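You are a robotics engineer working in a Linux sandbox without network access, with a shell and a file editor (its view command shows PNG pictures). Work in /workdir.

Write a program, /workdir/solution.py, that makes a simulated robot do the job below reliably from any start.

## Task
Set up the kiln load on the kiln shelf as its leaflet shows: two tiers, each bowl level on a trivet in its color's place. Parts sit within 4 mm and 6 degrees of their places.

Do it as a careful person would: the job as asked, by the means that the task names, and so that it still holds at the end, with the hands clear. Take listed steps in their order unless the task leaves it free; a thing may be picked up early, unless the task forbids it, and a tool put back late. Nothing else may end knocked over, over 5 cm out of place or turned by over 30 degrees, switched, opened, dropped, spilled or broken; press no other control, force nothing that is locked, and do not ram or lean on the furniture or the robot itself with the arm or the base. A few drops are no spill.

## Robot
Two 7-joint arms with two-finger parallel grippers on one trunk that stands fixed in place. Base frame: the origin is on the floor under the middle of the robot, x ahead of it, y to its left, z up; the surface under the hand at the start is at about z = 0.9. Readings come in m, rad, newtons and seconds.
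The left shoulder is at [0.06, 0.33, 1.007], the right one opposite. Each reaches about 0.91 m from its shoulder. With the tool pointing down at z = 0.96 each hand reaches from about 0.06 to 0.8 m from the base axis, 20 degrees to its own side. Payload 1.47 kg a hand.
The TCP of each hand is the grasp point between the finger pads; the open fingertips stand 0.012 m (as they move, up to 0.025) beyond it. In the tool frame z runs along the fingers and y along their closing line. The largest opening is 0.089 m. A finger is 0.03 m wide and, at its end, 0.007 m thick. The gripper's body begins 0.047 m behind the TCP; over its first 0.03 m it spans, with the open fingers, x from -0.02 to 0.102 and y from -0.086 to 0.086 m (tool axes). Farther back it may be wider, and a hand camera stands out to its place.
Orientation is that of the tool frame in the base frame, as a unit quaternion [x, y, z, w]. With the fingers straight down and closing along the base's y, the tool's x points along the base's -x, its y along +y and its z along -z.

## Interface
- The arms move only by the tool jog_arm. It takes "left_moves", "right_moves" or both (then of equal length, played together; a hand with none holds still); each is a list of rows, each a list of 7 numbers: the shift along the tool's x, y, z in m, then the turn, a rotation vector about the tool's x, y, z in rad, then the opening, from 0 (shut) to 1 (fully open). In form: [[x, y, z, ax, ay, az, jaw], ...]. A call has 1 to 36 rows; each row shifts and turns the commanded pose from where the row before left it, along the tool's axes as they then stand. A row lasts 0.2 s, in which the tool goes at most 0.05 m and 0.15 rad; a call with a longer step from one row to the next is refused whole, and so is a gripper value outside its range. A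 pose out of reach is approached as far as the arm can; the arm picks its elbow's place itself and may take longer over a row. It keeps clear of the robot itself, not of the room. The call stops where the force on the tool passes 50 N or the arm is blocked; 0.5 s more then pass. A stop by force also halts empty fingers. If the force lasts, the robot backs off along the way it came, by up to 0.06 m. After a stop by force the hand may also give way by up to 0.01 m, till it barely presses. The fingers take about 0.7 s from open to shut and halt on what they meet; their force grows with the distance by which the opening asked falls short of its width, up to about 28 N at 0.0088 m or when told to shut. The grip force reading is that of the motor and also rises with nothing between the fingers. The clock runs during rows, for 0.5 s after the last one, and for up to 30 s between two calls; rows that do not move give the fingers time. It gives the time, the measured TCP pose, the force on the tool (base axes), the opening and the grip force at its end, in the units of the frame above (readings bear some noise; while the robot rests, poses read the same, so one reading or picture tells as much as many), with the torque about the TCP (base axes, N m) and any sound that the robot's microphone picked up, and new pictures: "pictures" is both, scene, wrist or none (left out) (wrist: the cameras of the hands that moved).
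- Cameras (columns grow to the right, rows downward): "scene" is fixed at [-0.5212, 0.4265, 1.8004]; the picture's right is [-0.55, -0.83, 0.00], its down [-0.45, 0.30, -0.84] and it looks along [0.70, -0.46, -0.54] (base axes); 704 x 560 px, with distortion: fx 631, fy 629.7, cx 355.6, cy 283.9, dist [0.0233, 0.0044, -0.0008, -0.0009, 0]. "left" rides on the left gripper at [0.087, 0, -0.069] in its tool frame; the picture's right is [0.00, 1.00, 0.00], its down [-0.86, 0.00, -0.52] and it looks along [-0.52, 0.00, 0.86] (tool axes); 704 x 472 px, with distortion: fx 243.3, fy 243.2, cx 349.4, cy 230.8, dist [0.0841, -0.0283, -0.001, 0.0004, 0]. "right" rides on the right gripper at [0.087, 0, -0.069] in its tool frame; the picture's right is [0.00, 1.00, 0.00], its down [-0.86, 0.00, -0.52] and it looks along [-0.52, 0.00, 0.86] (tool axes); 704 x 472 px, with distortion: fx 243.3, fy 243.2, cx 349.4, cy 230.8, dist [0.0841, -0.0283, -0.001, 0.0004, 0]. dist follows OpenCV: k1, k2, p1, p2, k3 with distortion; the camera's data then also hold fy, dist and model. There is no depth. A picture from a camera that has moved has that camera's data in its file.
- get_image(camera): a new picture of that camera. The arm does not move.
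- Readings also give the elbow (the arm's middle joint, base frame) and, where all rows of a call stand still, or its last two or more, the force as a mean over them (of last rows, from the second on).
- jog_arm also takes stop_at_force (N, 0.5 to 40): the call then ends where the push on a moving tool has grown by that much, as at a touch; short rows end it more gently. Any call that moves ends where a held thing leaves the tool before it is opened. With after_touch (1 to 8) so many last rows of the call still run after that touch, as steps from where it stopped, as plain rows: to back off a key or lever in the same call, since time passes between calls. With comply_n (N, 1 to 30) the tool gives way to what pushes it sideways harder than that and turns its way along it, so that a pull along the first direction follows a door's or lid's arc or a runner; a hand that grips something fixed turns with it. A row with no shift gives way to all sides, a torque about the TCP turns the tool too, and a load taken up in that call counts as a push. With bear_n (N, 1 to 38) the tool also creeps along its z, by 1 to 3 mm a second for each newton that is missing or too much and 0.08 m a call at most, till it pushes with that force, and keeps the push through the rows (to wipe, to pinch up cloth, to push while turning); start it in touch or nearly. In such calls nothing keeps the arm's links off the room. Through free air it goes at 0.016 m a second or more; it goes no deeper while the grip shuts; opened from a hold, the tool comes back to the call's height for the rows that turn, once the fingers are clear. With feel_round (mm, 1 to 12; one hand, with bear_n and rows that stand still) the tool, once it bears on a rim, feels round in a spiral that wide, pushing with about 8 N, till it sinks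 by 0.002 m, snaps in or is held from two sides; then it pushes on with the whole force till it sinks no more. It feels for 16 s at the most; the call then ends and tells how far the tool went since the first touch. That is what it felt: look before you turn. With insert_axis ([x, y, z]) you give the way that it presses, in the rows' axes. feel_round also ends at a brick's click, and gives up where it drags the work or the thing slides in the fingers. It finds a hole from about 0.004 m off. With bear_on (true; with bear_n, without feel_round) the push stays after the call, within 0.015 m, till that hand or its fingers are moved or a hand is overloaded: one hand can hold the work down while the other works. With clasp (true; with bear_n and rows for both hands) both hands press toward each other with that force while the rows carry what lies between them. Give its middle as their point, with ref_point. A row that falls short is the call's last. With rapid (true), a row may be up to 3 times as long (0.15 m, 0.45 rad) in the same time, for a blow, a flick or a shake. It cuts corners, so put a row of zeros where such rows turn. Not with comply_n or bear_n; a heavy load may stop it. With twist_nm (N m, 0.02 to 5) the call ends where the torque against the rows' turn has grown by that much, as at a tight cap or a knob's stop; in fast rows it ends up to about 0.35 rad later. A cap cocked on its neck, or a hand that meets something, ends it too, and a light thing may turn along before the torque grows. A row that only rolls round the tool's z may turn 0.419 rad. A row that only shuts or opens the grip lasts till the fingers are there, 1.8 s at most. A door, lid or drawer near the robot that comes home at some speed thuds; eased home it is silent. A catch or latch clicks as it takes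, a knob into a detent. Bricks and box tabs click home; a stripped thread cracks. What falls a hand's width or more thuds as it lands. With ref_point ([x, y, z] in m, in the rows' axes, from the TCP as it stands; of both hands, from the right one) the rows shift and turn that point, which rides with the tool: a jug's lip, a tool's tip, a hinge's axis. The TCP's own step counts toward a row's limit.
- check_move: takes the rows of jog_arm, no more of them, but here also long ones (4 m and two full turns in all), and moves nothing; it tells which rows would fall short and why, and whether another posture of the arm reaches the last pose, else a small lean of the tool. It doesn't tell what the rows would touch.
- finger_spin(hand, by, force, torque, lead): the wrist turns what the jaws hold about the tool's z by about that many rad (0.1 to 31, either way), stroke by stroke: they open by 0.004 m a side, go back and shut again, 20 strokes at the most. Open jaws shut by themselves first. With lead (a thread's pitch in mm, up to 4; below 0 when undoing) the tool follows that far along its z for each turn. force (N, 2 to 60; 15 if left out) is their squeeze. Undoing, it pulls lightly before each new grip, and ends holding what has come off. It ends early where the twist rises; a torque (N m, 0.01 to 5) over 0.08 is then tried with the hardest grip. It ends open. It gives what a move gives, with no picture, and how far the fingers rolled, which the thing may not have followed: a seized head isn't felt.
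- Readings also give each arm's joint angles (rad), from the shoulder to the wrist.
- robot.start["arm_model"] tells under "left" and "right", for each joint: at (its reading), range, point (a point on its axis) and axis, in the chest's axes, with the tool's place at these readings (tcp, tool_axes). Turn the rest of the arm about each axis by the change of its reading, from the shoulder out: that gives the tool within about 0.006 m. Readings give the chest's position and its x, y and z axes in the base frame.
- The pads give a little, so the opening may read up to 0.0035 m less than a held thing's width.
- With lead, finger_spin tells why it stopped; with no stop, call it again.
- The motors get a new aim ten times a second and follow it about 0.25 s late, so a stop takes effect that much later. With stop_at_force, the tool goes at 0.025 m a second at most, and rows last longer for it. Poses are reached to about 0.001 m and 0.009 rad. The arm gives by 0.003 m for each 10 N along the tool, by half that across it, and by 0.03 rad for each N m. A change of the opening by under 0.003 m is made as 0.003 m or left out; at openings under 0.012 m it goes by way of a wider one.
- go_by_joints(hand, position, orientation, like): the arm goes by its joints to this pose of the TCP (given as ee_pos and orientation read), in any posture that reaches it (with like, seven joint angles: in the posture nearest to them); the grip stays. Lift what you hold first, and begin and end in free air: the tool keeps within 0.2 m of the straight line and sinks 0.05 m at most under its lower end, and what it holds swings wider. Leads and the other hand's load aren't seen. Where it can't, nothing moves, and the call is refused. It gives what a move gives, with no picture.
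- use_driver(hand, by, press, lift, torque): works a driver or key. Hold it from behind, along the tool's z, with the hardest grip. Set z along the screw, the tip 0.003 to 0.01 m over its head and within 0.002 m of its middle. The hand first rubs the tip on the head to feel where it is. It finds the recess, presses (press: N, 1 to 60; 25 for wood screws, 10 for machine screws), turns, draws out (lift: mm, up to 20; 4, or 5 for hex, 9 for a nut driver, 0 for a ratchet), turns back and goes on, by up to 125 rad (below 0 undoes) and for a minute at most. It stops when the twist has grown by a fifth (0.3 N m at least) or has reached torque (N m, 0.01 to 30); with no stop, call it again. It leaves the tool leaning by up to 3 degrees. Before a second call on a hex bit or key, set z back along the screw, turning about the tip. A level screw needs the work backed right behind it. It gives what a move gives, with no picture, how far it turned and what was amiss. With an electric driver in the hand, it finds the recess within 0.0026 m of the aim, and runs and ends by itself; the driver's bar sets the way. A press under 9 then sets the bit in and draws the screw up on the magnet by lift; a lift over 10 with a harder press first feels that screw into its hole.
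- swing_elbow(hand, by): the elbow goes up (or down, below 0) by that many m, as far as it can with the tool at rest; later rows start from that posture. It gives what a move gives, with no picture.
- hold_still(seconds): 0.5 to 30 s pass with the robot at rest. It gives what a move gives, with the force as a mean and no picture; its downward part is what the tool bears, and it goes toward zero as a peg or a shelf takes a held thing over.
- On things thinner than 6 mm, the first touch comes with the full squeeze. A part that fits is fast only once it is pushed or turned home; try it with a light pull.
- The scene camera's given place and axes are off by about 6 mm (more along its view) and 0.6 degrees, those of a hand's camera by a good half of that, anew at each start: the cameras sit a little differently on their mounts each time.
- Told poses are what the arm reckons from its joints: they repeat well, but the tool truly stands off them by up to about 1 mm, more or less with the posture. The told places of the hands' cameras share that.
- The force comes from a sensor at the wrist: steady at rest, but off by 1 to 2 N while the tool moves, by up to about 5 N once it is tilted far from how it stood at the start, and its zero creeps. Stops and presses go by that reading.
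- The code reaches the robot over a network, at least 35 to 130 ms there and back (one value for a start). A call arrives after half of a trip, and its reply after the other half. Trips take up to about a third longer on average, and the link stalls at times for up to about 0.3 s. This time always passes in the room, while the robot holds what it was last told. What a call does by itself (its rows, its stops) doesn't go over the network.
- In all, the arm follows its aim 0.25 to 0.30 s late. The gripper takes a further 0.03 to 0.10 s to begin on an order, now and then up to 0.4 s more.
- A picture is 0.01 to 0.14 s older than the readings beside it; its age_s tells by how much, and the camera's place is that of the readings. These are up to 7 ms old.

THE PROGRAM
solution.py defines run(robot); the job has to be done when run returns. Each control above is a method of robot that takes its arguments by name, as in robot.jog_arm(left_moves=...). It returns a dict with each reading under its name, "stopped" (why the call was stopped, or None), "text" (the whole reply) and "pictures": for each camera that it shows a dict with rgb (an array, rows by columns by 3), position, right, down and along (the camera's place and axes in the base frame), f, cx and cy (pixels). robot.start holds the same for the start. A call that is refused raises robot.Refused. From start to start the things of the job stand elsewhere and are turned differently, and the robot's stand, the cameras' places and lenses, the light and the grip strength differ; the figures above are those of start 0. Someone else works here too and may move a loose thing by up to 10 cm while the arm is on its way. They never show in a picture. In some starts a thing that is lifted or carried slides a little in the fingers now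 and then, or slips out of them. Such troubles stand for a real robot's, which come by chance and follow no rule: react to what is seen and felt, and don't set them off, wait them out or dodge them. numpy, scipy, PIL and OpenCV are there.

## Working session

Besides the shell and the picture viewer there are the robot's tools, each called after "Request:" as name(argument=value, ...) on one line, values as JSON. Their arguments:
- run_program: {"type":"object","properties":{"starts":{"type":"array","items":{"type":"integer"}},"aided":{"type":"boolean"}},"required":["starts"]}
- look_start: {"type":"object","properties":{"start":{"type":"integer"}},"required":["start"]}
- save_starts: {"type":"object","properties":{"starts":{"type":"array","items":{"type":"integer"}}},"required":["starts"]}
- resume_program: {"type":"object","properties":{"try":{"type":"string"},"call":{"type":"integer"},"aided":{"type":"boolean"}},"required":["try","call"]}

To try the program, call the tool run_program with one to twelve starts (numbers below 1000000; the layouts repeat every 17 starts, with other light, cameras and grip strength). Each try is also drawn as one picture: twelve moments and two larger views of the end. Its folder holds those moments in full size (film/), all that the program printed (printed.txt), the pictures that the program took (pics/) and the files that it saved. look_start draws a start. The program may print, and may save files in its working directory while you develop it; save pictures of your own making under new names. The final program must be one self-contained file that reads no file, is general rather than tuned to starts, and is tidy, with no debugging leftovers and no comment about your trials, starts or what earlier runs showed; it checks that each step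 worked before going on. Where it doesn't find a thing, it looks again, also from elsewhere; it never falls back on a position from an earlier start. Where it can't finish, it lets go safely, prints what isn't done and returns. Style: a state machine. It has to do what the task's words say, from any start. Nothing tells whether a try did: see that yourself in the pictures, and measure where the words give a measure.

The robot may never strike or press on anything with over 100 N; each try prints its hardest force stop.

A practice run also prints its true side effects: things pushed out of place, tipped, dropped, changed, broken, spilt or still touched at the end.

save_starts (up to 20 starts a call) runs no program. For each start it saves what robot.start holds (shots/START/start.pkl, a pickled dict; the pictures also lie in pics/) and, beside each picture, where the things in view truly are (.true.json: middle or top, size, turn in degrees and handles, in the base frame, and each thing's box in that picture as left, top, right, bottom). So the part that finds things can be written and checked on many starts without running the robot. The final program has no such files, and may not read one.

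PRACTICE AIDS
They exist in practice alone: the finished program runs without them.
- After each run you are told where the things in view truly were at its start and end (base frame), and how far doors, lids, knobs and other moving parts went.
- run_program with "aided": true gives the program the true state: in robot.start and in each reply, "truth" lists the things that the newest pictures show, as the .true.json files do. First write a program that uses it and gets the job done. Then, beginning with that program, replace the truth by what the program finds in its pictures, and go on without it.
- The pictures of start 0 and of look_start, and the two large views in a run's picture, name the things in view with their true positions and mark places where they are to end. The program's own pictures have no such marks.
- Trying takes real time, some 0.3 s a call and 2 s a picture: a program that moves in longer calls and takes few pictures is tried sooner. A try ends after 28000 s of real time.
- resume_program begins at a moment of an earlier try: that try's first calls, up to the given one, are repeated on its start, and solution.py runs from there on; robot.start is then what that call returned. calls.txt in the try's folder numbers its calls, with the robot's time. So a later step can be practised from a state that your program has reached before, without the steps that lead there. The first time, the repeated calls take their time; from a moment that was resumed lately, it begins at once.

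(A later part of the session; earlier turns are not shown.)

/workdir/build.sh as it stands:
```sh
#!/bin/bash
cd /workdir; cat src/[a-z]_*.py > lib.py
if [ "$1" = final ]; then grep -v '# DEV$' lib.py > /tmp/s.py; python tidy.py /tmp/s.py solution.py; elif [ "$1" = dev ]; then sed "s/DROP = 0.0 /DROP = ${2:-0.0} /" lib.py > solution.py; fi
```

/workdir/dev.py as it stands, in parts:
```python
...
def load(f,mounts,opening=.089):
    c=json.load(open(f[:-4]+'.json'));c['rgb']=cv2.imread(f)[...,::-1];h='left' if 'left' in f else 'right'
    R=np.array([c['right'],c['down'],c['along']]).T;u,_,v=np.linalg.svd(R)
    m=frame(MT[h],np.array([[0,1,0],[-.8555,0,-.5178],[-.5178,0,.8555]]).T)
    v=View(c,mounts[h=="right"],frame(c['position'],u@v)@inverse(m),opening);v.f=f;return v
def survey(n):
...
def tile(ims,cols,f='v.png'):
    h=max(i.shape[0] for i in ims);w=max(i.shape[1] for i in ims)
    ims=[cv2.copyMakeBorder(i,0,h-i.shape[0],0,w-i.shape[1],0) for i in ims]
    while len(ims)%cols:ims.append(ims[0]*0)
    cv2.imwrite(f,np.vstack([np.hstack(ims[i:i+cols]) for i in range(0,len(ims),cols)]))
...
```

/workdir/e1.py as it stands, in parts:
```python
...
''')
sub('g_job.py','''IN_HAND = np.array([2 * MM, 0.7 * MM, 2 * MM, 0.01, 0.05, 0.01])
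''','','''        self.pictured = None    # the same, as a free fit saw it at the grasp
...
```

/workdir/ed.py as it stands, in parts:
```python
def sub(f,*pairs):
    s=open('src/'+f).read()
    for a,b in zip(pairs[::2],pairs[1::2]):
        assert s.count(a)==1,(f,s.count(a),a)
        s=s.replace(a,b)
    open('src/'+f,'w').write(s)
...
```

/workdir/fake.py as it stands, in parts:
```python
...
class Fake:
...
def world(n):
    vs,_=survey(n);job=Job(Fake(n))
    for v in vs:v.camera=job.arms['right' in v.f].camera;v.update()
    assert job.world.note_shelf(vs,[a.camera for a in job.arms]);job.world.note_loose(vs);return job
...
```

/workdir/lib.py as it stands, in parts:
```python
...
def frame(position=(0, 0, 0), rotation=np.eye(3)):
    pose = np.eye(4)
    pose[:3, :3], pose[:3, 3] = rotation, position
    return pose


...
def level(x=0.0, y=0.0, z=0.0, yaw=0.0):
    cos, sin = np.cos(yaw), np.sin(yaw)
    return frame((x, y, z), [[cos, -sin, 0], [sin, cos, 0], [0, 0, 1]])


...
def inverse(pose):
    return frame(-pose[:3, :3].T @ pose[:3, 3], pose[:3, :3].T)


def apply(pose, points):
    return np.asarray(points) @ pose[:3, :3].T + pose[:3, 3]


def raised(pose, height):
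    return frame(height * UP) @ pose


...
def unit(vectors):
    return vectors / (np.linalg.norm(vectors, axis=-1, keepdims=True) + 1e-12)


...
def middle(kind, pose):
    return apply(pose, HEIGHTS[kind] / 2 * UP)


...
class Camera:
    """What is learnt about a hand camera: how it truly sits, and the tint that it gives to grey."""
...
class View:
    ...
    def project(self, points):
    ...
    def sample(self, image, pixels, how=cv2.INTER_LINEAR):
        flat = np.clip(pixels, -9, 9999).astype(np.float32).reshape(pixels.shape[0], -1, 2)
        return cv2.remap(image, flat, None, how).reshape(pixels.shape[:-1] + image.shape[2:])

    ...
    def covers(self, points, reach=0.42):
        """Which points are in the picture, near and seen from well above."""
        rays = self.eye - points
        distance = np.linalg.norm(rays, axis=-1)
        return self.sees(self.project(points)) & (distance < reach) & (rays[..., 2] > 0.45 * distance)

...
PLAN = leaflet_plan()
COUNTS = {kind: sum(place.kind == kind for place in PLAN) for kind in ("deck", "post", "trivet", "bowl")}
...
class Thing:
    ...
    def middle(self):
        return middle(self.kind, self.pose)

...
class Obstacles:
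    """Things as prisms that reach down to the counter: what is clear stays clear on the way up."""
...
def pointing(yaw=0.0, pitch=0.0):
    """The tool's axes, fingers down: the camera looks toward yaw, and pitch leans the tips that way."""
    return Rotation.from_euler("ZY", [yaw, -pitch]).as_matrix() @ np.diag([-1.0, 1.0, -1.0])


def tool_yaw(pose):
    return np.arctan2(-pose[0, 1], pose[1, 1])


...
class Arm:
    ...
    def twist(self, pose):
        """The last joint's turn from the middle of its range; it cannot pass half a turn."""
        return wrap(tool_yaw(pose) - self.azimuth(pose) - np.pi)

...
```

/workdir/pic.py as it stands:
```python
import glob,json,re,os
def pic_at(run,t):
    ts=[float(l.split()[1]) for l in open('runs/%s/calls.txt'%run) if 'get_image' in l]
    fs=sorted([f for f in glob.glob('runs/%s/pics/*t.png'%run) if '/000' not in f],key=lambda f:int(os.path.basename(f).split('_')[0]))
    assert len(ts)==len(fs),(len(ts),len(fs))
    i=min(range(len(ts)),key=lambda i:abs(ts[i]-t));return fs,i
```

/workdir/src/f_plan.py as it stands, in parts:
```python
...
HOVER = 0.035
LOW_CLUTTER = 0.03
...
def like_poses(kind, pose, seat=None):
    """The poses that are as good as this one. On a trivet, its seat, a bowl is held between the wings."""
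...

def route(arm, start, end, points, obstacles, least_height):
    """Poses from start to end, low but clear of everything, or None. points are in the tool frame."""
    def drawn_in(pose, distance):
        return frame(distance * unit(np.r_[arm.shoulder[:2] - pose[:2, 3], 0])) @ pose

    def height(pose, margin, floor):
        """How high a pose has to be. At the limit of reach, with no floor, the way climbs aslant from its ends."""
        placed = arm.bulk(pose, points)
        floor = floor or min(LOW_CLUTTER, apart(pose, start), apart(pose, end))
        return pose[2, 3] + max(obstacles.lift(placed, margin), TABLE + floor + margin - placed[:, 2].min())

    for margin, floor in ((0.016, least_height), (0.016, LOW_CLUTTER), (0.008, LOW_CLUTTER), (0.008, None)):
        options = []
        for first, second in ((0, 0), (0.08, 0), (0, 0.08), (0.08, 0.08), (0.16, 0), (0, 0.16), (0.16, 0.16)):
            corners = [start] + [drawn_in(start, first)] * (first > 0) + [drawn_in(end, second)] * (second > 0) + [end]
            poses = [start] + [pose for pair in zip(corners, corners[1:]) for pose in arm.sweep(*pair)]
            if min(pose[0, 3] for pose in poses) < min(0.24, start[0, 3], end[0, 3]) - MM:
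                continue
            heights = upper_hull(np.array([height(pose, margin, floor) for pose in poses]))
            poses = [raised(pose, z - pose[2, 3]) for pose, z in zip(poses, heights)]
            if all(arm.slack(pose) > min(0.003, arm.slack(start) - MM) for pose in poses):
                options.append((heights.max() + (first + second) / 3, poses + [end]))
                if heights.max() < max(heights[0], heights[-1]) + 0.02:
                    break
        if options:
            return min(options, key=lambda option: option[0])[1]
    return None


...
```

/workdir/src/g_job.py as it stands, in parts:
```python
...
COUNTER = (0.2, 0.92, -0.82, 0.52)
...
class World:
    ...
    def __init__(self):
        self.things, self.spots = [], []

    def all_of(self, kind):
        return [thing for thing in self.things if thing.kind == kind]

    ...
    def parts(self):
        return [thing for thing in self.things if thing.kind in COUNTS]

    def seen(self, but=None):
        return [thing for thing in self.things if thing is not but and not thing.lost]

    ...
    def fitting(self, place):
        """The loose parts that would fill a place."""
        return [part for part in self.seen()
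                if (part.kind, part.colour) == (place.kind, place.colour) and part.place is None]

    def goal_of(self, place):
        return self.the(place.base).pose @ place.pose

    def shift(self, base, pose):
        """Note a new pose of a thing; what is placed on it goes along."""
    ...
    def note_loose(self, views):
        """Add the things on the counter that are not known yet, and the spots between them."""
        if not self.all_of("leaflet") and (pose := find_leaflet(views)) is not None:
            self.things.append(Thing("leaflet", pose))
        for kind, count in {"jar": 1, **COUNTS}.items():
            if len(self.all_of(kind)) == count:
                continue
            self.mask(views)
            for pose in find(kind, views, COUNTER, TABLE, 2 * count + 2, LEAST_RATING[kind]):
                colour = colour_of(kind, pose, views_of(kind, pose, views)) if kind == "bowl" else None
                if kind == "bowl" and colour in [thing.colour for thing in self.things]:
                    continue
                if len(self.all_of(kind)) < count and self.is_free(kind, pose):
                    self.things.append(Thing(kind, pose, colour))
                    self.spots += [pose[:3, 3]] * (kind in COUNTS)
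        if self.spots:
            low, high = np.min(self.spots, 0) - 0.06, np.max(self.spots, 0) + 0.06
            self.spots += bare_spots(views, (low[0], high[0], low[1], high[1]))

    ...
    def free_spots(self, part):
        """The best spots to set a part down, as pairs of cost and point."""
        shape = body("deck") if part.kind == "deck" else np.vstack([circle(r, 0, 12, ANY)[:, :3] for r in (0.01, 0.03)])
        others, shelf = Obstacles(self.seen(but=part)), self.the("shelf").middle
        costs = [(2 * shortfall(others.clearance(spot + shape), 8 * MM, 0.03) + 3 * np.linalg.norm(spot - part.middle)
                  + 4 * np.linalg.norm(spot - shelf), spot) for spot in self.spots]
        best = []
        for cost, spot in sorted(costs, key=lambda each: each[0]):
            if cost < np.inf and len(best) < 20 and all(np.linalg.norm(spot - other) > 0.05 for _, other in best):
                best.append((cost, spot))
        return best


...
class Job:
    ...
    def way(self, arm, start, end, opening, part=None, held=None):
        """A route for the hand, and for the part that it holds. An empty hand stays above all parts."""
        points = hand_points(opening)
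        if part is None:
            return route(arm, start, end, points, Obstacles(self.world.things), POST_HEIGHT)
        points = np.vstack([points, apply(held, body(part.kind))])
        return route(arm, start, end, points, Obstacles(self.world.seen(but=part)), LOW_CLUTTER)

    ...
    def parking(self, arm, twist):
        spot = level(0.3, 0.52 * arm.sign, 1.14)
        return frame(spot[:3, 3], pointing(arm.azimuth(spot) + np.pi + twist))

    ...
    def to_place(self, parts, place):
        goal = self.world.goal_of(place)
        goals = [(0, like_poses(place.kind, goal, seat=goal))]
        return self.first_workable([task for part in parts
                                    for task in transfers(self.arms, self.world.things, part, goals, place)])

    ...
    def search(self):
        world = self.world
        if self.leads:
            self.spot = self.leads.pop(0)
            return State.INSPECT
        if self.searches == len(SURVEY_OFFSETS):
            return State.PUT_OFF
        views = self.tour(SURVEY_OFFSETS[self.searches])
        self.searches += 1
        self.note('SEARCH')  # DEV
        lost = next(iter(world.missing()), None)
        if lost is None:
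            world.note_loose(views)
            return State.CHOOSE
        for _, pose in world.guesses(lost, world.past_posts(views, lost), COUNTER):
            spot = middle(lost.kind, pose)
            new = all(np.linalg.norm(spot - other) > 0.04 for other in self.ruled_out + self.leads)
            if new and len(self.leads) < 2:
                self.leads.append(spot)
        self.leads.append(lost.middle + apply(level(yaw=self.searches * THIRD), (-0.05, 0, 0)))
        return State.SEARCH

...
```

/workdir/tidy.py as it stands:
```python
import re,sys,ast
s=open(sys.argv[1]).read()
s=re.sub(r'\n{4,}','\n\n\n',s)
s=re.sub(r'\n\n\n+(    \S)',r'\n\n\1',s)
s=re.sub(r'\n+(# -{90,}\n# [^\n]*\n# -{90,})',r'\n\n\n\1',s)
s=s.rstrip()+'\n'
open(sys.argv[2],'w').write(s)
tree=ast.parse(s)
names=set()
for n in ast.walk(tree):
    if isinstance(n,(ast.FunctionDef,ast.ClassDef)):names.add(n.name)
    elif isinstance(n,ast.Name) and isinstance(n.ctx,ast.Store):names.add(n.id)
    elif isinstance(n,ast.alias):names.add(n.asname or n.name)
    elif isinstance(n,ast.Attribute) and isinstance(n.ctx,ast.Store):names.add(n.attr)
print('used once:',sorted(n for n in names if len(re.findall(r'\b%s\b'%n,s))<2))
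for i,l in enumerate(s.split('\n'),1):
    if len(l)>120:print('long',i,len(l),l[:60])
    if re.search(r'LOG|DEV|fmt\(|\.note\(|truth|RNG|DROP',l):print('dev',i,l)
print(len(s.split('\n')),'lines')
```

Request:
run_program(starts=[42502,45904,47605,49306,51007,52708])

```text
start 42502: the program ran to its end; ended at 4222 s after 2003 calls; force stops 0; side effects: load trivet on the floor; picture: runs/030_start42502/film.png
truly, at the start (base frame, m): kiln shelf middle [0.514, -0.19, 0.907], turned -96.0 degrees; kiln post middle [0.432, 0.048, 0.927], turned 140.0 degrees; kiln post middle [0.391, -0.035, 0.927], turned 3.0 degrees; kiln post middle [0.66, -0.074, 0.927], turned -69.0 degrees; kiln post middle [0.379, -0.315, 0.927], turned 125.0 degrees; steel deck middle [0.58, -0.393, 0.92], turned -89.0 degrees; wing trivet middle [0.372, -0.184, 0.91], turned -19.0 degrees; red enamel bowl middle [0.575, -0.636, 0.91], turned -101.0 degrees; wing trivet middle [0.659, -0.143, 0.91], turned -69.0 degrees; yellow enamel bowl middle [0.745, -0.402, 0.91], turned -78.0 degrees; wing trivet middle [0.38, 0.225, 0.91], turned -77.0 degrees; green enamel bowl middle [0.521, -0.528, 0.91], turned 167.0 degrees; wing trivet middle [0.54, -0.029, 0.91], turned -58.0 degrees; blue enamel bowl middle [0.685, -0.621, 0.91], turned -64.0 degrees; wing trivet middle [0.452, -0.008, 0.91], turned 100.0 degrees; orange enamel bowl middle [0.714, -0.488, 0.91], turned -65.0 degrees
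truly, at the end (base frame, m): kiln shelf middle [0.514, -0.19, 0.907], turned -96.0 degrees; kiln post middle [0.435, -0.253, 0.936], turned 29.0 degrees; kiln post middle [0.593, -0.126, 0.936], turned -36.0 degrees; kiln post middle [0.451, -0.111, 0.936], turned -60.0 degrees; kiln post middle [0.577, -0.27, 0.936], turned 134.0 degrees; steel deck middle [0.515, -0.19, 0.975], turned -96.0 degrees; yellow enamel bowl middle [0.544, -0.226, 0.929], turned -144.0 degrees; wing trivet middle [0.485, -0.219, 0.921], turned -96.0 degrees; blue enamel bowl middle [0.479, -0.218, 0.929], turned 5.0 degrees; orange enamel bowl middle [0.714, -0.488, 0.91], turned -65.0 degrees; wing trivet middle [0.559, -0.2, 0.975], turned 143.0 degrees; purple enamel bowl middle [0.603, -0.523, 0.91], turned 9.0 degrees; wing trivet middle [0.492, -0.14, 0.975], turned 23.0 degrees; white enamel bowl middle [0.546, -0.707, 0.91], turned -160.0 degrees; firing fork middle [0.42, -0.585, 0.911], turned -86.0 degrees
Trouble in CARRY: stopped in row 10 (right hand): the held thing left the tool
Trouble in CARRY: stopped in row 5 (right hand): the held thing left the tool
Trouble in CARRY: stopped in row 4 (right hand): the held thing left the tool
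There is no way to bring the trivet for the white bowl to its place.
Not done: trivet for the white bowl, orange bowl, purple bowl, white bowl

start 45904: the program ran to its end; ended at 640 s after 437 calls; force stops 0; side effects: none; picture: runs/030_start45904/film.png
truly, at the start (base frame, m): kiln shelf middle [0.415, -0.095, 0.907], turned -90.0 degrees; kiln post middle [0.536, -0.076, 0.927], turned -100.0 degrees; kiln post middle [0.643, -0.395, 0.927], turned 35.0 degrees; kiln post middle [0.448, 0.036, 0.927], turned 140.0 degrees; kiln post middle [0.358, -0.215, 0.927], turned 107.0 degrees; steel deck middle [0.5, -0.298, 0.92], turned -85.0 degrees; wing trivet middle [0.267, -0.026, 0.91], turned -93.0 degrees; red enamel bowl middle [0.513, -0.562, 0.91], turned 5.0 degrees; wing trivet middle [0.305, 0.053, 0.91], turned 120.0 degrees; yellow enamel bowl middle [0.555, -0.137, 0.91], turned -47.0 degrees; wing trivet middle [0.427, 0.099, 0.91], turned -78.0 degrees; green enamel bowl middle [0.611, -0.515, 0.91], turned -108.0 degrees; wing trivet middle [0.546, 0.05, 0.91], turned -53.0 degrees; blue enamel bowl middle [0.442, -0.64, 0.91], turned -156.0 degrees; wing trivet middle [0.323, 0.162, 0.91], turned -12.0 degrees; orange enamel bowl middle [0.616, -0.617, 0.91], turned 129.0 degrees
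truly, at the end (base frame, m): kiln shelf middle [0.415, -0.095, 0.907], turned -90.0 degrees; kiln post middle [0.343, -0.166, 0.936], turned -100.0 degrees; kiln post middle [0.486, -0.167, 0.936], turned 65.0 degrees; kiln post middle [0.342, -0.023, 0.936], turned 140.0 degrees; steel deck middle [0.415, -0.096, 0.975], turned -90.0 degrees; wing trivet middle [0.46, -0.101, 0.975], turned 151.0 degrees; yellow enamel bowl middle [0.448, -0.129, 0.929], turned -16.0 degrees; wing trivet middle [0.388, -0.143, 0.975], turned 151.0 degrees; wing trivet middle [0.388, -0.128, 0.921], turned -90.0 degrees; blue enamel bowl middle [0.381, -0.128, 0.929], turned -66.0 degrees; wing trivet middle [0.387, -0.048, 0.975], turned 31.0 degrees; orange enamel bowl middle [0.462, -0.095, 0.983], turned -156.0 degrees; purple enamel bowl middle [0.391, -0.055, 0.983], turned -41.0 degrees; wing trivet middle [0.444, -0.122, 0.921], turned 30.0 degrees; white enamel bowl middle [0.392, -0.136, 0.983], turned -44.0 degrees; firing fork middle [0.32, -0.485, 0.911], turned -86.0 degrees
The kiln load is set up.

start 47605: the program ran to its end; ended at 685 s after 441 calls; force stops 0; side effects: none; picture: runs/030_start47605/film.png
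truly, at the start (base frame, m): kiln shelf middle [0.51, -0.062, 0.907], turned -90.0 degrees; kiln post middle [0.467, 0.079, 0.927], turned -52.0 degrees; kiln post middle [0.56, 0.078, 0.927], turned 171.0 degrees; kiln post middle [0.386, -0.161, 0.927], turned 105.0 degrees; kiln post middle [0.514, -0.442, 0.927], turned 88.0 degrees; steel deck middle [0.6, -0.26, 0.92], turned -90.0 degrees; wing trivet middle [0.367, -0.092, 0.91], turned 131.0 degrees; red enamel bowl middle [0.734, -0.522, 0.91], turned 25.0 degrees; wing trivet middle [0.383, 0.121, 0.91], turned -52.0 degrees; yellow enamel bowl middle [0.739, -0.194, 0.91], turned 60.0 degrees; wing trivet middle [0.618, 0.072, 0.91], turned -5.0 degrees; green enamel bowl middle [0.584, -0.396, 0.91], turned -161.0 degrees; wing trivet middle [0.625, 0.173, 0.91], turned -148.0 degrees; blue enamel bowl middle [0.665, -0.432, 0.91], turned -177.0 degrees; wing trivet middle [0.629, 0.244, 0.91], turned -104.0 degrees; orange enamel bowl middle [0.748, -0.308, 0.91], turned -127.0 degrees
truly, at the end (base frame, m): kiln shelf middle [0.51, -0.062, 0.907], turned -90.0 degrees; kiln post middle [0.438, 0.01, 0.936], turned -52.0 degrees; kiln post middle [0.438, -0.134, 0.936], turned 156.0 degrees; kiln post middle [0.582, -0.133, 0.936], turned 104.0 degrees; steel deck middle [0.51, -0.061, 0.975], turned -90.0 degrees; yellow enamel bowl middle [0.542, -0.092, 0.929], turned 120.0 degrees; wing trivet middle [0.555, -0.056, 0.975], turned 31.0 degrees; wing trivet middle [0.474, -0.101, 0.921], turned 150.0 degrees; blue enamel bowl middle [0.478, -0.095, 0.929], turned -147.0 degrees; wing trivet middle [0.493, -0.102, 0.975], turned -90.0 degrees; orange enamel bowl middle [0.557, -0.06, 0.983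], turned 38.0 degrees; wing trivet middle [0.492, -0.02, 0.975], turned -90.0 degrees; purple enamel bowl middle [0.486, -0.02, 0.983], turned 127.0 degrees; wing trivet middle [0.54, -0.098, 0.921], turned 150.0 degrees; white enamel bowl middle [0.487, -0.102, 0.983], turned 31.0 degrees; firing fork middle [0.42, -0.435, 0.911], turned -86.0 degrees
The kiln load is set up.

start 49306: the program ran to its end; ended at 621 s after 413 calls; force stops 0; side effects: none; picture: runs/030_start49306/film.png
truly, at the start (base frame, m): kiln shelf middle [0.346, -0.164, 0.907], turned 2.0 degrees; kiln post middle [0.546, -0.042, 0.927], turned -7.0 degrees; kiln post middle [0.421, -0.012, 0.927], turned -10.0 degrees; kiln post middle [0.58, -0.095, 0.927], turned -178.0 degrees; kiln post middle [0.557, -0.166, 0.927], turned 94.0 degrees; steel deck middle [0.64, -0.371, 0.92], turned -2.0 degrees; wing trivet middle [0.259, -0.029, 0.91], turned -101.0 degrees; red enamel bowl middle [0.648, -0.534, 0.91], turned -19.0 degrees; wing trivet middle [0.353, 0.014, 0.91], turned 42.0 degrees; yellow enamel bowl middle [0.485, -0.307, 0.91], turned -161.0 degrees; wing trivet middle [0.479, -0.001, 0.91], turned 158.0 degrees; green enamel bowl middle [0.428, -0.554, 0.91], turned 97.0 degrees; wing trivet middle [0.516, 0.128, 0.91], turned -58.0 degrees; blue enamel bowl middle [0.612, -0.615, 0.91], turned 57.0 degrees; wing trivet middle [0.293, 0.235, 0.91], turned 29.0 degrees; orange enamel bowl middle [0.472, -0.451, 0.91], turned -114.0 degrees
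truly, at the end (base frame, m): kiln shelf middle [0.346, -0.164, 0.907], turned 2.0 degrees; kiln post middle [0.271, -0.095, 0.936], turned 10.0 degrees; kiln post middle [0.42, -0.234, 0.936], turned -37.0 degrees; kiln post middle [0.276, -0.239, 0.936], turned -176.0 degrees; kiln post middle [0.414, -0.089, 0.936], turned 111.0 degrees; steel deck middle [0.345, -0.164, 0.975], turned 2.0 degrees; wing trivet middle [0.382, -0.133, 0.921], turned -119.0 degrees; wing trivet middle [0.379, -0.191, 0.921], turned 3.0 degrees; yellow enamel bowl middle [0.378, -0.129, 0.929], turned -129.0 degrees; wing trivet middle [0.338, -0.119, 0.975], turned 123.0 degrees; wing trivet middle [0.393, -0.189, 0.975], turned -118.0 degrees; blue enamel bowl middle [0.381, -0.196, 0.929], turned 106.0 degrees; wing trivet middle [0.312, -0.126, 0.921], turned 1.0 degrees; orange enamel bowl middle [0.344, -0.115, 0.983], turned -67.0 degrees; wing trivet middle [0.306, -0.183, 0.975], turned 2.0 degrees; purple enamel bowl middle [0.305, -0.19, 0.983], turned -26.0 degrees
The kiln load is set up.

start 51007: the program ran to its end; ended at 625 s after 423 calls; force stops 0; side effects: none; picture: runs/030_start51007/film.png
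truly, at the start (base frame, m): kiln shelf middle [0.515, -0.195, 0.907], turned -90.0 degrees; kiln post middle [0.646, -0.05, 0.927], turned -128.0 degrees; kiln post middle [0.636, 0.047, 0.927], turned 14.0 degrees; kiln post middle [0.66, -0.224, 0.927], turned 133.0 degrees; kiln post middle [0.498, -0.026, 0.927], turned 28.0 degrees; steel deck middle [0.597, -0.393, 0.92], turned -90.0 degrees; wing trivet middle [0.586, -0.014, 0.91], turned 10.0 degrees; red enamel bowl middle [0.54, -0.567, 0.91], turned -38.0 degrees; wing trivet middle [0.465, 0.198, 0.91], turned 23.0 degrees; yellow enamel bowl middle [0.739, -0.348, 0.91], turned -85.0 degrees; wing trivet middle [0.374, -0.222, 0.91], turned -174.0 degrees; green enamel bowl middle [0.732, -0.518, 0.91], turned 27.0 degrees; wing trivet middle [0.435, -0.05, 0.91], turned -107.0 degrees; blue enamel bowl middle [0.634, -0.66, 0.91], turned 175.0 degrees; wing trivet middle [0.412, 0.035, 0.91], turned -77.0 degrees; orange enamel bowl middle [0.528, -0.642, 0.91], turned 155.0 degrees
truly, at the end (base frame, m): kiln shelf middle [0.515, -0.195, 0.907], turned -90.0 degrees; kiln post middle [0.443, -0.122, 0.936], turned -128.0 degrees; kiln post middle [0.442, -0.268, 0.936], turned -15.0 degrees; kiln post middle [0.588, -0.267, 0.936], turned 0.0 degrees; steel deck middle [0.515, -0.196, 0.975], turned -90.0 degrees; wing trivet middle [0.498, -0.238, 0.975], turned -90.0 degrees; yellow enamel bowl middle [0.549, -0.227, 0.929], turned -145.0 degrees; wing trivet middle [0.569, -0.195, 0.975], turned -90.0 degrees; blue enamel bowl middle [0.482, -0.23, 0.929], turned 145.0 degrees; orange enamel bowl middle [0.564, -0.196, 0.983], turned -160.0 degrees; purple enamel bowl middle [0.492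, -0.155, 0.983], turned -46.0 degrees; wing trivet middle [0.488, -0.149, 0.975], turned 30.0 degrees; white enamel bowl middle [0.492, -0.238, 0.983], turned -103.0 degrees; firing fork middle [0.42, -0.585, 0.911], turned -86.0 degrees
The kiln load is set up.

start 52708: the program ran to its end; ended at 617 s after 413 calls; force stops 0; side effects: none; picture: runs/030_start52708/film.png
truly, at the start (base frame, m): kiln shelf middle [0.415, 0.005, 0.907], turned -90.0 degrees; kiln post middle [0.436, 0.178, 0.927], turned -172.0 degrees; kiln post middle [0.287, -0.098, 0.927], turned -122.0 degrees; kiln post middle [0.581, 0.05, 0.927], turned -62.0 degrees; kiln post middle [0.593, -0.055, 0.927], turned -122.0 degrees; steel deck middle [0.5, -0.21, 0.92], turned -90.0 degrees; wing trivet middle [0.266, 0.02, 0.91], turned 77.0 degrees; red enamel bowl middle [0.524, -0.467, 0.91], turned 160.0 degrees; wing trivet middle [0.377, 0.182, 0.91], turned 89.0 degrees; yellow enamel bowl middle [0.601, -0.423, 0.91], turned -40.0 degrees; wing trivet middle [0.559, 0.119, 0.91], turned -104.0 degrees; green enamel bowl middle [0.421, -0.363, 0.91], turned -81.0 degrees; wing trivet middle [0.514, 0.236, 0.91], turned -156.0 degrees; blue enamel bowl middle [0.523, -0.368, 0.91], turned -32.0 degrees; wing trivet middle [0.311, 0.434, 0.91], turned -84.0 degrees; orange enamel bowl middle [0.622, -0.52, 0.91], turned 107.0 degrees
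truly, at the end (base frame, m): kiln shelf middle [0.415, 0.005, 0.907], turned -90.0 degrees; kiln post middle [0.487, -0.067, 0.936], turned -137.0 degrees; kiln post middle [0.343, -0.068, 0.936], turned -61.0 degrees; steel deck middle [0.416, 0.004, 0.975], turned -90.0 degrees; wing trivet middle [0.445, -0.021, 0.921], turned 31.0 degrees; yellow enamel bowl middle [0.448, -0.027, 0.929], turned 20.0 degrees; wing trivet middle [0.387, -0.027, 0.921], turned -90.0 degrees; wing trivet middle [0.389, -0.042, 0.975], turned 151.0 degrees; blue enamel bowl middle [0.383, -0.028, 0.929], turned 13.0 degrees; wing trivet middle [0.47, 0.005, 0.975], turned -90.0 degrees; orange enamel bowl middle [0.463, 0.005, 0.983], turned -178.0 degrees; purple enamel bowl middle [0.392, 0.045, 0.983], turned -25.0 degrees; wing trivet middle [0.389, 0.051, 0.975], turned 31.0 degrees; white enamel bowl middle [0.393, -0.036, 0.983], turned -38.0 degrees; settling jar lid middle [0.42, 0.3, 1.02], turned -90.0 degrees; settling jar middle [0.42, 0.3, 0.962], turned -90.0 degrees
The kiln load is set up.
```

```bash
cd /workdir && python - <<'E'
from pic import *
from dev import *
run='030_start42502'
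ts=[float(l.split()[1]) for l in open('runs/%s/calls.txt'%run) if 'get_image' in l]
fs,_=pic_at(run,0);cams=[Camera(),Camera()]
for t,f in list(zip(ts,fs))[21:46]:
    v=load(f,cams);print(t,os.path.basename(f)[:-4],np.round(v.tool[:3,3],3),'%.1f'%tool_yaw(v.tool),end=' ; ')
E
```

```text
95.8 087_right [ 0.648 -0.162  0.963] -1.7 ; 99.2 090_right [ 0.629 -0.13   1.051] -0.5 ; 103.0 094_right [ 0.625 -0.132  1.05 ] -2.0 ; 106.7 097_right [ 0.636 -0.167  1.05 ] 2.7 ; 110.5 101_right [ 0.64  -0.165  1.05 ] 1.1 ; 126.5 105_right [0.357 0.24  0.966] 2.3 ; 130.8 110_right [0.359 0.24  0.928] 2.3 ; 138.8 117_right [0.351 0.114 1.05 ] 1.8 ; 142.5 121_right [0.37  0.144 1.05 ] -2.9 ; 146.3 124_right [0.339 0.163 1.05 ] -1.3 ; 150.1 128_right [0.321 0.133 1.05 ] 0.2 ; 194.9 135_left [0.55 0.3  1.12] 1.6 ; 197.4 139_left [0.4   0.369 1.12 ] 1.6 ; 200.2 142_left [0.4   0.17  1.119] 1.6 ; 203.0 145_left [ 0.4   -0.031  1.12 ] 1.6 ; 206.6 148_left [0.46  0.049 1.12 ] 3.0 ; 210.7 152_left [0.53 0.   1.12] -1.6 ; 213.4 155_left [0.551 0.18  1.12 ] -1.6 ; 216.2 158_left [0.55  0.369 1.121] -1.6 ; 221.2 162_left [0.311 0.129 1.12 ] -1.6 ; 224.0 166_left [0.3  0.33 1.12] -1.6 ; 233.9 172_right [ 0.479 -0.72   1.12 ] 1.6 ; 236.1 176_right [ 0.539 -0.621  1.12 ] 1.6 ; 238.6 179_right [ 0.579 -0.471  1.12 ] 1.6 ; 241.2 182_right [ 0.59  -0.321  1.12 ] 1.6 ; 
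```

```bash
cd /workdir && python - <<'E'
from pic import *
from dev import *
run='030_start42502';cams=[Camera(),Camera()]
ts=[float(l.split()[1]) for l in open('runs/%s/calls.txt'%run) if 'get_image' in l]
fs,_=pic_at(run,0)
def top(nums):
    xs,ys=np.arange(.62,.1,-.00125),np.arange(.36,-.16,-.00125);P=np.stack(np.broadcast_arrays(xs[:,None],ys,.905),-1);st=[]
    for n in nums:
        v=load([f for f in fs if '/%03d_'%n in f][0],cams);im=np.float32(v.sample(v.rgb,v.project(P)));im[~v.covers(P,.6)]=np.nan;st.append(im)
    im=np.uint8(np.nan_to_num(np.nanmedian(st,0)))[...,::-1].copy()
    for x in (.2,.3,.4):cv2.putText(im,'x=%.1f'%x,(0,int((.62-x)/.00125)),0,.4,(0,255,0))
    return im
import warnings;warnings.simplefilter('ignore')
tile([top((10,13,17,21,25,28,32,37,40)),top((117,121,124,128)),top((139,142,145,148,152,155,158,162,166))],3)
low=[(t,json.load(open(f[:-4]+'.json'))['position']) for t,f in zip(ts,fs)]
print([(round(t),round(p[0],2),round(p[1],2)) for t,p in low if p[2]<1.01])
E
```

```text
[(131, 0.42, 0.18), (3352, 0.68, -0.14), (3374, 0.41, 0.04), (3395, 0.43, -0.18), (3572, 0.42, -0.16), (3766, 0.34, 0.19), (3770, 0.34, 0.19), (3800, 0.62, 0.14)]
```

View /workdir/v.png

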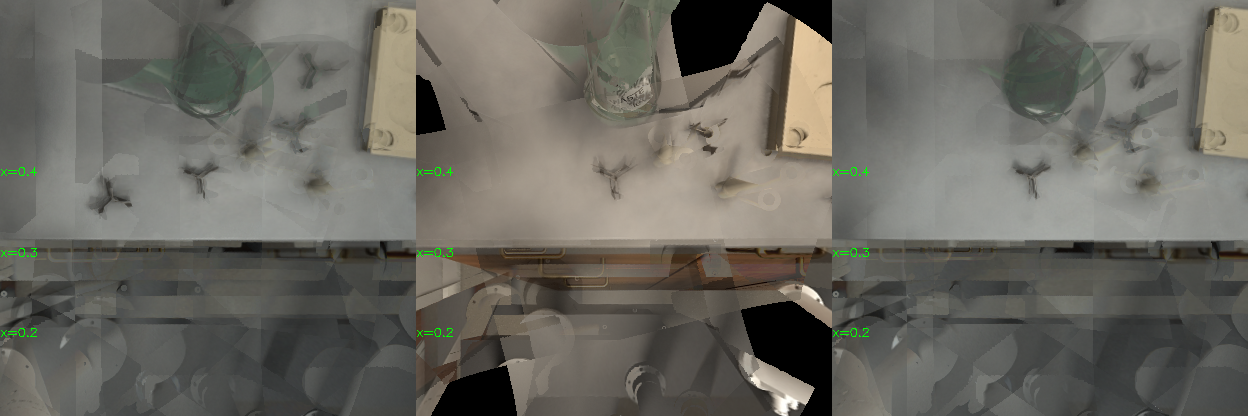

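```bash
cd /workdir && cp -r src src_v3 && python - <<'E'
from ed import sub,between
sub('f_plan.py','''def route(arm, start, end, points, obstacles, least_height):
    """Poses from start to end, low but clear of everything, or None. points are in the tool frame."""
    def drawn_in(pose, distance):
        return frame(distance * unit(np.r_[arm.shoulder[:2] - pose[:2, 3], 0])) @ pose
''','''def route(arm, start, end, points, obstacles, least_height, brink=0.0):
    """Poses from start to end, low but clear of everything, or None.

    points are in the tool frame. A detour toward the robot ends where x has come down to brink.
    """
    def drawn_in(pose, distance):
        x, y = distance * unit(arm.shoulder[:2] - pose[:2, 3])
        return level(max(x, min(0.0, brink - pose[0, 3])), y) @ pose
''')
sub('g_job.py','''        self.things, self.spots = [], []
''','''        self.things, self.spots = [], []
        self.brink = COUNTER[1]  # nearer to the robot than this, a part that falls may go over the edge
''','''                    self.spots += [pose[:3, 3]] * (kind in COUNTS)
''','''                    self.spots += [pose[:3, 3]] * (kind in COUNTS)
                    self.brink = min(self.brink, pose[0, 3] + 0.05)
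''','Obstacles(self.world.seen(but=part)), LOW_CLUTTER)','Obstacles(self.world.seen(but=part)), LOW_CLUTTER, self.world.brink)',
'''                  + 4 * np.linalg.norm(spot - shelf), spot) for spot in self.spots]''','''                  + 4 * np.linalg.norm(spot - shelf) + 20 * max(0, self.brink - spot[0]), spot) for spot in self.spots]''')
E
./build.sh; cat > t54.py <<'E'
from dev import *
from fake import Fake
from multiprocessing import Pool
def sim(a):
    n,use=a
    w=pickle.load(open('worlds.pkl','rb'))[n];fx=min(t.middle[0] for t in w.parts());w.brink=(fx+.05)*use
    for t in w.things:t.doubted=None
    job=Job(Fake(n));job.world=w
    def park(arm):arm.aim=job.parking(arm,np.clip(arm.twist(arm.aim),-1.5,1.5));arm.parked=True
    job.park=park;[park(a) for a in job.arms];out=[];H=[]
    for pl in PLAN:
        t=job.to_place(w.fitting(pl),pl)
        if t is None:return n,use,'NONE '+pl.name
        pick,put=t.source@t.grip,t.goal@t.grip;way=job.way(t.arm,pick,raised(put,.025),t.jaws.most,t.part,inverse(t.grip))
        P=np.array([(q@inverse(t.grip))[:3,3] for q in way]);H.append(P[:,2].max()-.9)
        d=min(fx+.02,P[0,0],P[-1,0])-P[:,0].min()
        if d>.008:out.append(round(1000*d))
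        w.shift(t.part,t.goal);t.part.place=pl;t.arm.aim=raised(put,HOVER);t.arm.parked=False
    return n,use,out,'h %.0f/%.0f'%(1000*np.mean(H),1000*max(H))
with Pool(8) as p:
    r=p.map(sim,[(n,u) for n in range(17) for u in (0,1)])
for a,b in zip(r[::2],r[1::2]):print(a[0],*a[2:],'=>',*b[2:])
E
python t54.py; python - <<'E'
from pic import *
run='030_start42502'
ts=[float(l.split()[1]) for l in open('runs/%s/calls.txt'%run) if 'get_image' in l];fs,_=pic_at(run,0)
P=[json.load(open(f[:-4]+'.json'))['position'] for f in fs]
import itertools
print([(k,round(g[0][0]),len(g)) if k!='h' else (k,round(g[0][0]),[round(x,2) for x in g[0][1]]) for k,g in ((k,list(g)) for k,g in itertools.groupby([(t,p) for t,p in zip(ts,P) if 131<t<3360],lambda a:'T' if a[1][2]>1.135 else 'i' if a[1][2]>1.11 else 'h'))][:40])
E
```

```text
0 [] h 72/142 => [] h 72/142
1 [] h 69/111 => [] h 69/111
2 [14] h 70/111 => [] h 72/111
3 [10] h 72/111 => [] h 74/111
4 NONE trivet for the purple bowl => NONE trivet for the purple bowl
5 [46] h 71/111 => [] h 72/111
6 [10] h 69/111 => [] h 69/111
7 [] h 70/142 => [] h 70/142
8 [] h 70/142 => [] h 70/142
9 [] h 81/142 => [] h 81/142
10 [] h 76/142 => [] h 76/142
11 [] h 72/142 => [] h 72/142
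12 NONE trivet for the white bowl => NONE trivet for the white bowl
13 NONE trivet for the white bowl => NONE trivet for the white bowl
14 [] h 72/142 => [] h 74/142
15 [] h 72/111 => [] h 72/111
16 [] h 70/111 => [] h 72/142
[('i', 139, 4), ('T', 195, 21), ('i', 298, 12), ('T', 447, 21), ('i', 551, 12), ('T', 696, 16), ('i', 756, 1), ('T', 760, 4), ('i', 801, 8), ('h', 894, [0.63, -0.63, 1.08]), ('i', 898, 4), ('T', 950, 21), ('i', 1053, 12), ('T', 1195, 21), ('i', 1300, 12), ('T', 1449, 16), ('i', 1507, 1), ('T', 1511, 4), ('i', 1552, 4), ('h', 1599, [0.62, -0.69, 1.03]), ('i', 1603, 4), ('T', 1655, 21), ('i', 1758, 12), ('T', 1901, 21), ('i', 2004, 8), ('h', 2095, [0.7, -0.66, 1.08]), ('i', 2102, 4), ('T', 2154, 21), ('i', 2255, 12), ('T', 2395, 21), ('i', 2499, 4), ('h', 2545, [0.71, -0.66, 1.07]), ('i', 2550, 4), ('T', 2602, 21), ('i', 2705, 12), ('T', 2849, 21), ('i', 2953, 12), ('T', 3100, 16), ('i', 3158, 1), ('T', 3161, 4)]
```

```bash
cd /workdir && python - <<'E'
from ed import sub,between
sub('f_plan.py','min(0.0, brink - pose[0, 3])','min(distance / 2, brink - pose[0, 3])','A detour toward the robot ends where x has come down to brink.',"Detours keep away from the counter's edge, which lies at an x under brink.")
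sub('g_job.py','self.leads.append(lost.middle + apply(','self.leads.insert(0, lost.middle + apply(')
E
./build.sh; python t54.py | awk '{printf "%s | ", $0}'; cat > t55.py <<'E'
from dev import *
from fake import Fake
w=pickle.load(open('worlds.pkl','rb'))[2];job=Job(Fake(2));job.world=w;arm=job.arms[1]
t=max(w.all_of('trivet'),key=lambda t:t.middle[1]);tool=frame((.359,.24,.928),pointing(2.3));held=inverse(tool)@t.pose
for w.brink in (0,.418):
  for g in like_poses('trivet',w.goal_of(PLAN[0])):
    way=job.way(arm,tool,raised(g@inverse(held),.025),.002,t,held);P=np.array([(q@held)[:3,3] for q in way]);print(w.brink,np.round(P[:12:2,0],3),round(P[:,2].max(),3))
E
echo; python t55.py
```

```text
0 [] h 72/142 => [] h 72/142 | 1 [] h 69/111 => [] h 69/111 | 2 [14] h 70/111 => [] h 72/111 | 3 [10] h 72/111 => [] h 74/111 | 4 NONE trivet for the purple bowl => NONE trivet for the purple bowl | 5 [46] h 71/111 => [] h 72/111 | 6 [10] h 69/111 => [] h 69/111 | 7 [] h 70/142 => [] h 70/142 | 8 [] h 70/142 => [] h 70/142 | 9 [] h 81/142 => [] h 81/142 | 10 [] h 76/142 => [] h 76/142 | 11 [] h 72/142 => [] h 72/142 | 12 NONE trivet for the white bowl => NONE trivet for the white bowl | 13 NONE trivet for the white bowl => NONE trivet for the white bowl | 14 [] h 72/142 => [] h 74/142 | 15 [] h 72/111 => [] h 72/111 | 16 [] h 70/111 => [] h 72/142 | 
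0 [0.372 0.348 0.352 0.385 0.418 0.451] 0.971
0 [0.372 0.348 0.353 0.387 0.419 0.451] 0.971
0 [0.372 0.348 0.346 0.367 0.386 0.404] 0.971
0.418 [0.372 0.386 0.4   0.414 0.428 0.442] 0.977
0.418 [0.372 0.388 0.404 0.418 0.431 0.443] 0.971
0.418 [0.372 0.386 0.398 0.409 0.418 0.426] 0.971
```

```bash
cd /workdir && ./build.sh final && awk 'length>120' solution.py | wc -l && awk 'length>120' solution.py; grep -n -i -E "truth|open\(|pickle|DEV" solution.py; wc -l solution.py; diff solution.py final_candidate3.py
```

```text
used once: ['carry', 'check', 'choose', 'finish', 'put_off', 'recover', 'set_down', 'survey']
2071 lines
0
2070 solution.py
1249,1253c1249,1250
< def route(arm, start, end, points, obstacles, least_height, brink=0.0):
<     """Poses from start to end, low but clear of everything, or None.
< 
<     points are in the tool frame. Detours keep away from the counter's edge, which lies at an x under brink.
<     """
---
> def route(arm, start, end, points, obstacles, least_height):
>     """Poses from start to end, low but clear of everything, or None. points are in the tool frame."""
1255,1256c1252
<         x, y = distance * unit(arm.shoulder[:2] - pose[:2, 3])
<         return level(max(x, min(distance / 2, brink - pose[0, 3])), y) @ pose
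---
>         return frame(distance * unit(np.r_[arm.shoulder[:2] - pose[:2, 3], 0])) @ pose
1377d1372
<         self.brink = COUNTER[1]  # nearer to the robot than this, a part that falls may go over the edge
1519d1513
<                     self.brink = min(self.brink, pose[0, 3] + 0.05)
1608c1602
<                   + 4 * np.linalg.norm(spot - shelf) + 20 * max(0, self.brink - spot[0]), spot) for spot in self.spots]
---
>                   + 4 * np.linalg.norm(spot - shelf), spot) for spot in self.spots]
1690c1684
<         return route(arm, start, end, points, Obstacles(self.world.seen(but=part)), LOW_CLUTTER, self.world.brink)
---
>         return route(arm, start, end, points, Obstacles(self.world.seen(but=part)), LOW_CLUTTER)
2016c2010
<         self.leads.insert(0, lost.middle + apply(level(yaw=self.searches * THIRD), (-0.05, 0, 0)))
---
>         self.leads.append(lost.middle + apply(level(yaw=self.searches * THIRD), (-0.05, 0, 0)))
```

```bash
cd /workdir && cp solution.py final_candidate4.py && cp -r src src_v4 && sed -n 1240,1300p solution.py && sed -n 1360,1400p solution.py
```

```text
    hull = []
    for index, height in enumerate(heights):
        while len(hull) > 1 and ((heights[hull[-1]] - heights[hull[-2]]) * (index - hull[-2])
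                                 <= (height - heights[hull[-2]]) * (hull[-1] - hull[-2])):
            hull.pop()
        hull.append(index)
    return np.interp(np.arange(len(heights)), hull, heights[hull])


def route(arm, start, end, points, obstacles, least_height, brink=0.0):
    """Poses from start to end, low but clear of everything, or None.

    points are in the tool frame. Detours keep away from the counter's edge, which lies at an x under brink.
    """
    def drawn_in(pose, distance):
        x, y = distance * unit(arm.shoulder[:2] - pose[:2, 3])
        return level(max(x, min(distance / 2, brink - pose[0, 3])), y) @ pose

    def height(pose, margin, floor):
        """How high a pose has to be. At the limit of reach, with no floor, the way climbs aslant from its ends."""
        placed = arm.bulk(pose, points)
        floor = floor or min(LOW_CLUTTER, apart(pose, start), apart(pose, end))
        return pose[2, 3] + max(obstacles.lift(placed, margin), TABLE + floor + margin - placed[:, 2].min())

    for margin, floor in ((0.016, least_height), (0.016, LOW_CLUTTER), (0.008, LOW_CLUTTER), (0.008, None)):
        options = []
        for first, second in ((0, 0), (0.08, 0), (0, 0.08), (0.08, 0.08), (0.16, 0), (0, 0.16), (0.16, 0.16)):
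            corners = [start] + [drawn_in(start, first)] * (first > 0) + [drawn_in(end, second)] * (second > 0) + [end]
            poses = [start] + [pose for pair in zip(corners, corners[1:]) for pose in arm.sweep(*pair)]
            if min(pose[0, 3] for pose in poses) < min(0.24, start[0, 3], end[0, 3]) - MM:
                continue
            heights = upper_hull(np.array([height(pose, margin, floor) for pose in poses]))
            poses = [raised(pose, z - pose[2, 3]) for pose, z in zip(poses, heights)]
            if all(arm.slack(pose) > min(0.003, arm.slack(start) - MM) for pose in poses):
                options.append((heights.max() + (first + second) / 3, poses + [end]))
                if heights.max() < max(heights[0], heights[-1]) + 0.02:
                    break
        if options:
            return min(options, key=lambda option: option[0])[1]
    return None


@dataclass(eq=False)
class Transfer:
    """A way to bring a part to a goal; place is None where the goal is a spot on the counter."""
    cost: float
    arm: Arm
    part: Thing
    grip: np.ndarray
    jaws: Jaws
    source: np.ndarray
    goal: np.ndarray
    place: Place
    setbacks: int = 0


def seat_of(things, kind, pose):
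    """The pose of the trivet that a bowl sits on, else None."""
    return next((thing.pose for thing in things if kind == "bowl" and tilt(pose) < NEARLY_UPRIGHT
                 and thing.kind == "trivet" and np.linalg.norm(thing.middle - pose[:3, 3]) < 10 * MM), None)


# ------------------------------------------------------------------------------------------------
# What is known about the counter
# ------------------------------------------------------------------------------------------------

COUNTER = (0.2, 0.92, -0.82, 0.52)
SURE_RATING = 0.72
SHIFT_ALLOWED, TURN_ALLOWED = 3 * MM, 0.07
# The deck hides the shelf, so they are measured apart and less alike; but its pins hold it in its place.
DECK_SHIFT_ALLOWED = 6 * MM


class World:
    """The things where they were last seen, and the spots of the counter that take a part."""

    def __init__(self):
        self.things, self.spots = [], []
        self.brink = COUNTER[1]  # nearer to the robot than this, a part that falls may go over the edge

    def all_of(self, kind):
        return [thing for thing in self.things if thing.kind == kind]

    def the(self, kind):
        return self.all_of(kind)[0]

    def parts(self):
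        return [thing for thing in self.things if thing.kind in COUNTS]

    def seen(self, but=None):
        return [thing for thing in self.things if thing is not but and not thing.lost]

    def strays(self):
        return [part for part in self.seen() if part.kind in COUNTS and part.stray]

    def missing(self):
        """The things that are lost, but for those that a stray may hide."""
        return [thing for thing in self.things if thing.lost and all(
            np.linalg.norm((stray.middle - thing.middle)[:2]) > 0.035 for stray in self.strays())]

    def open_places(self):
        filled = [thing.place for thing in self.things]
```

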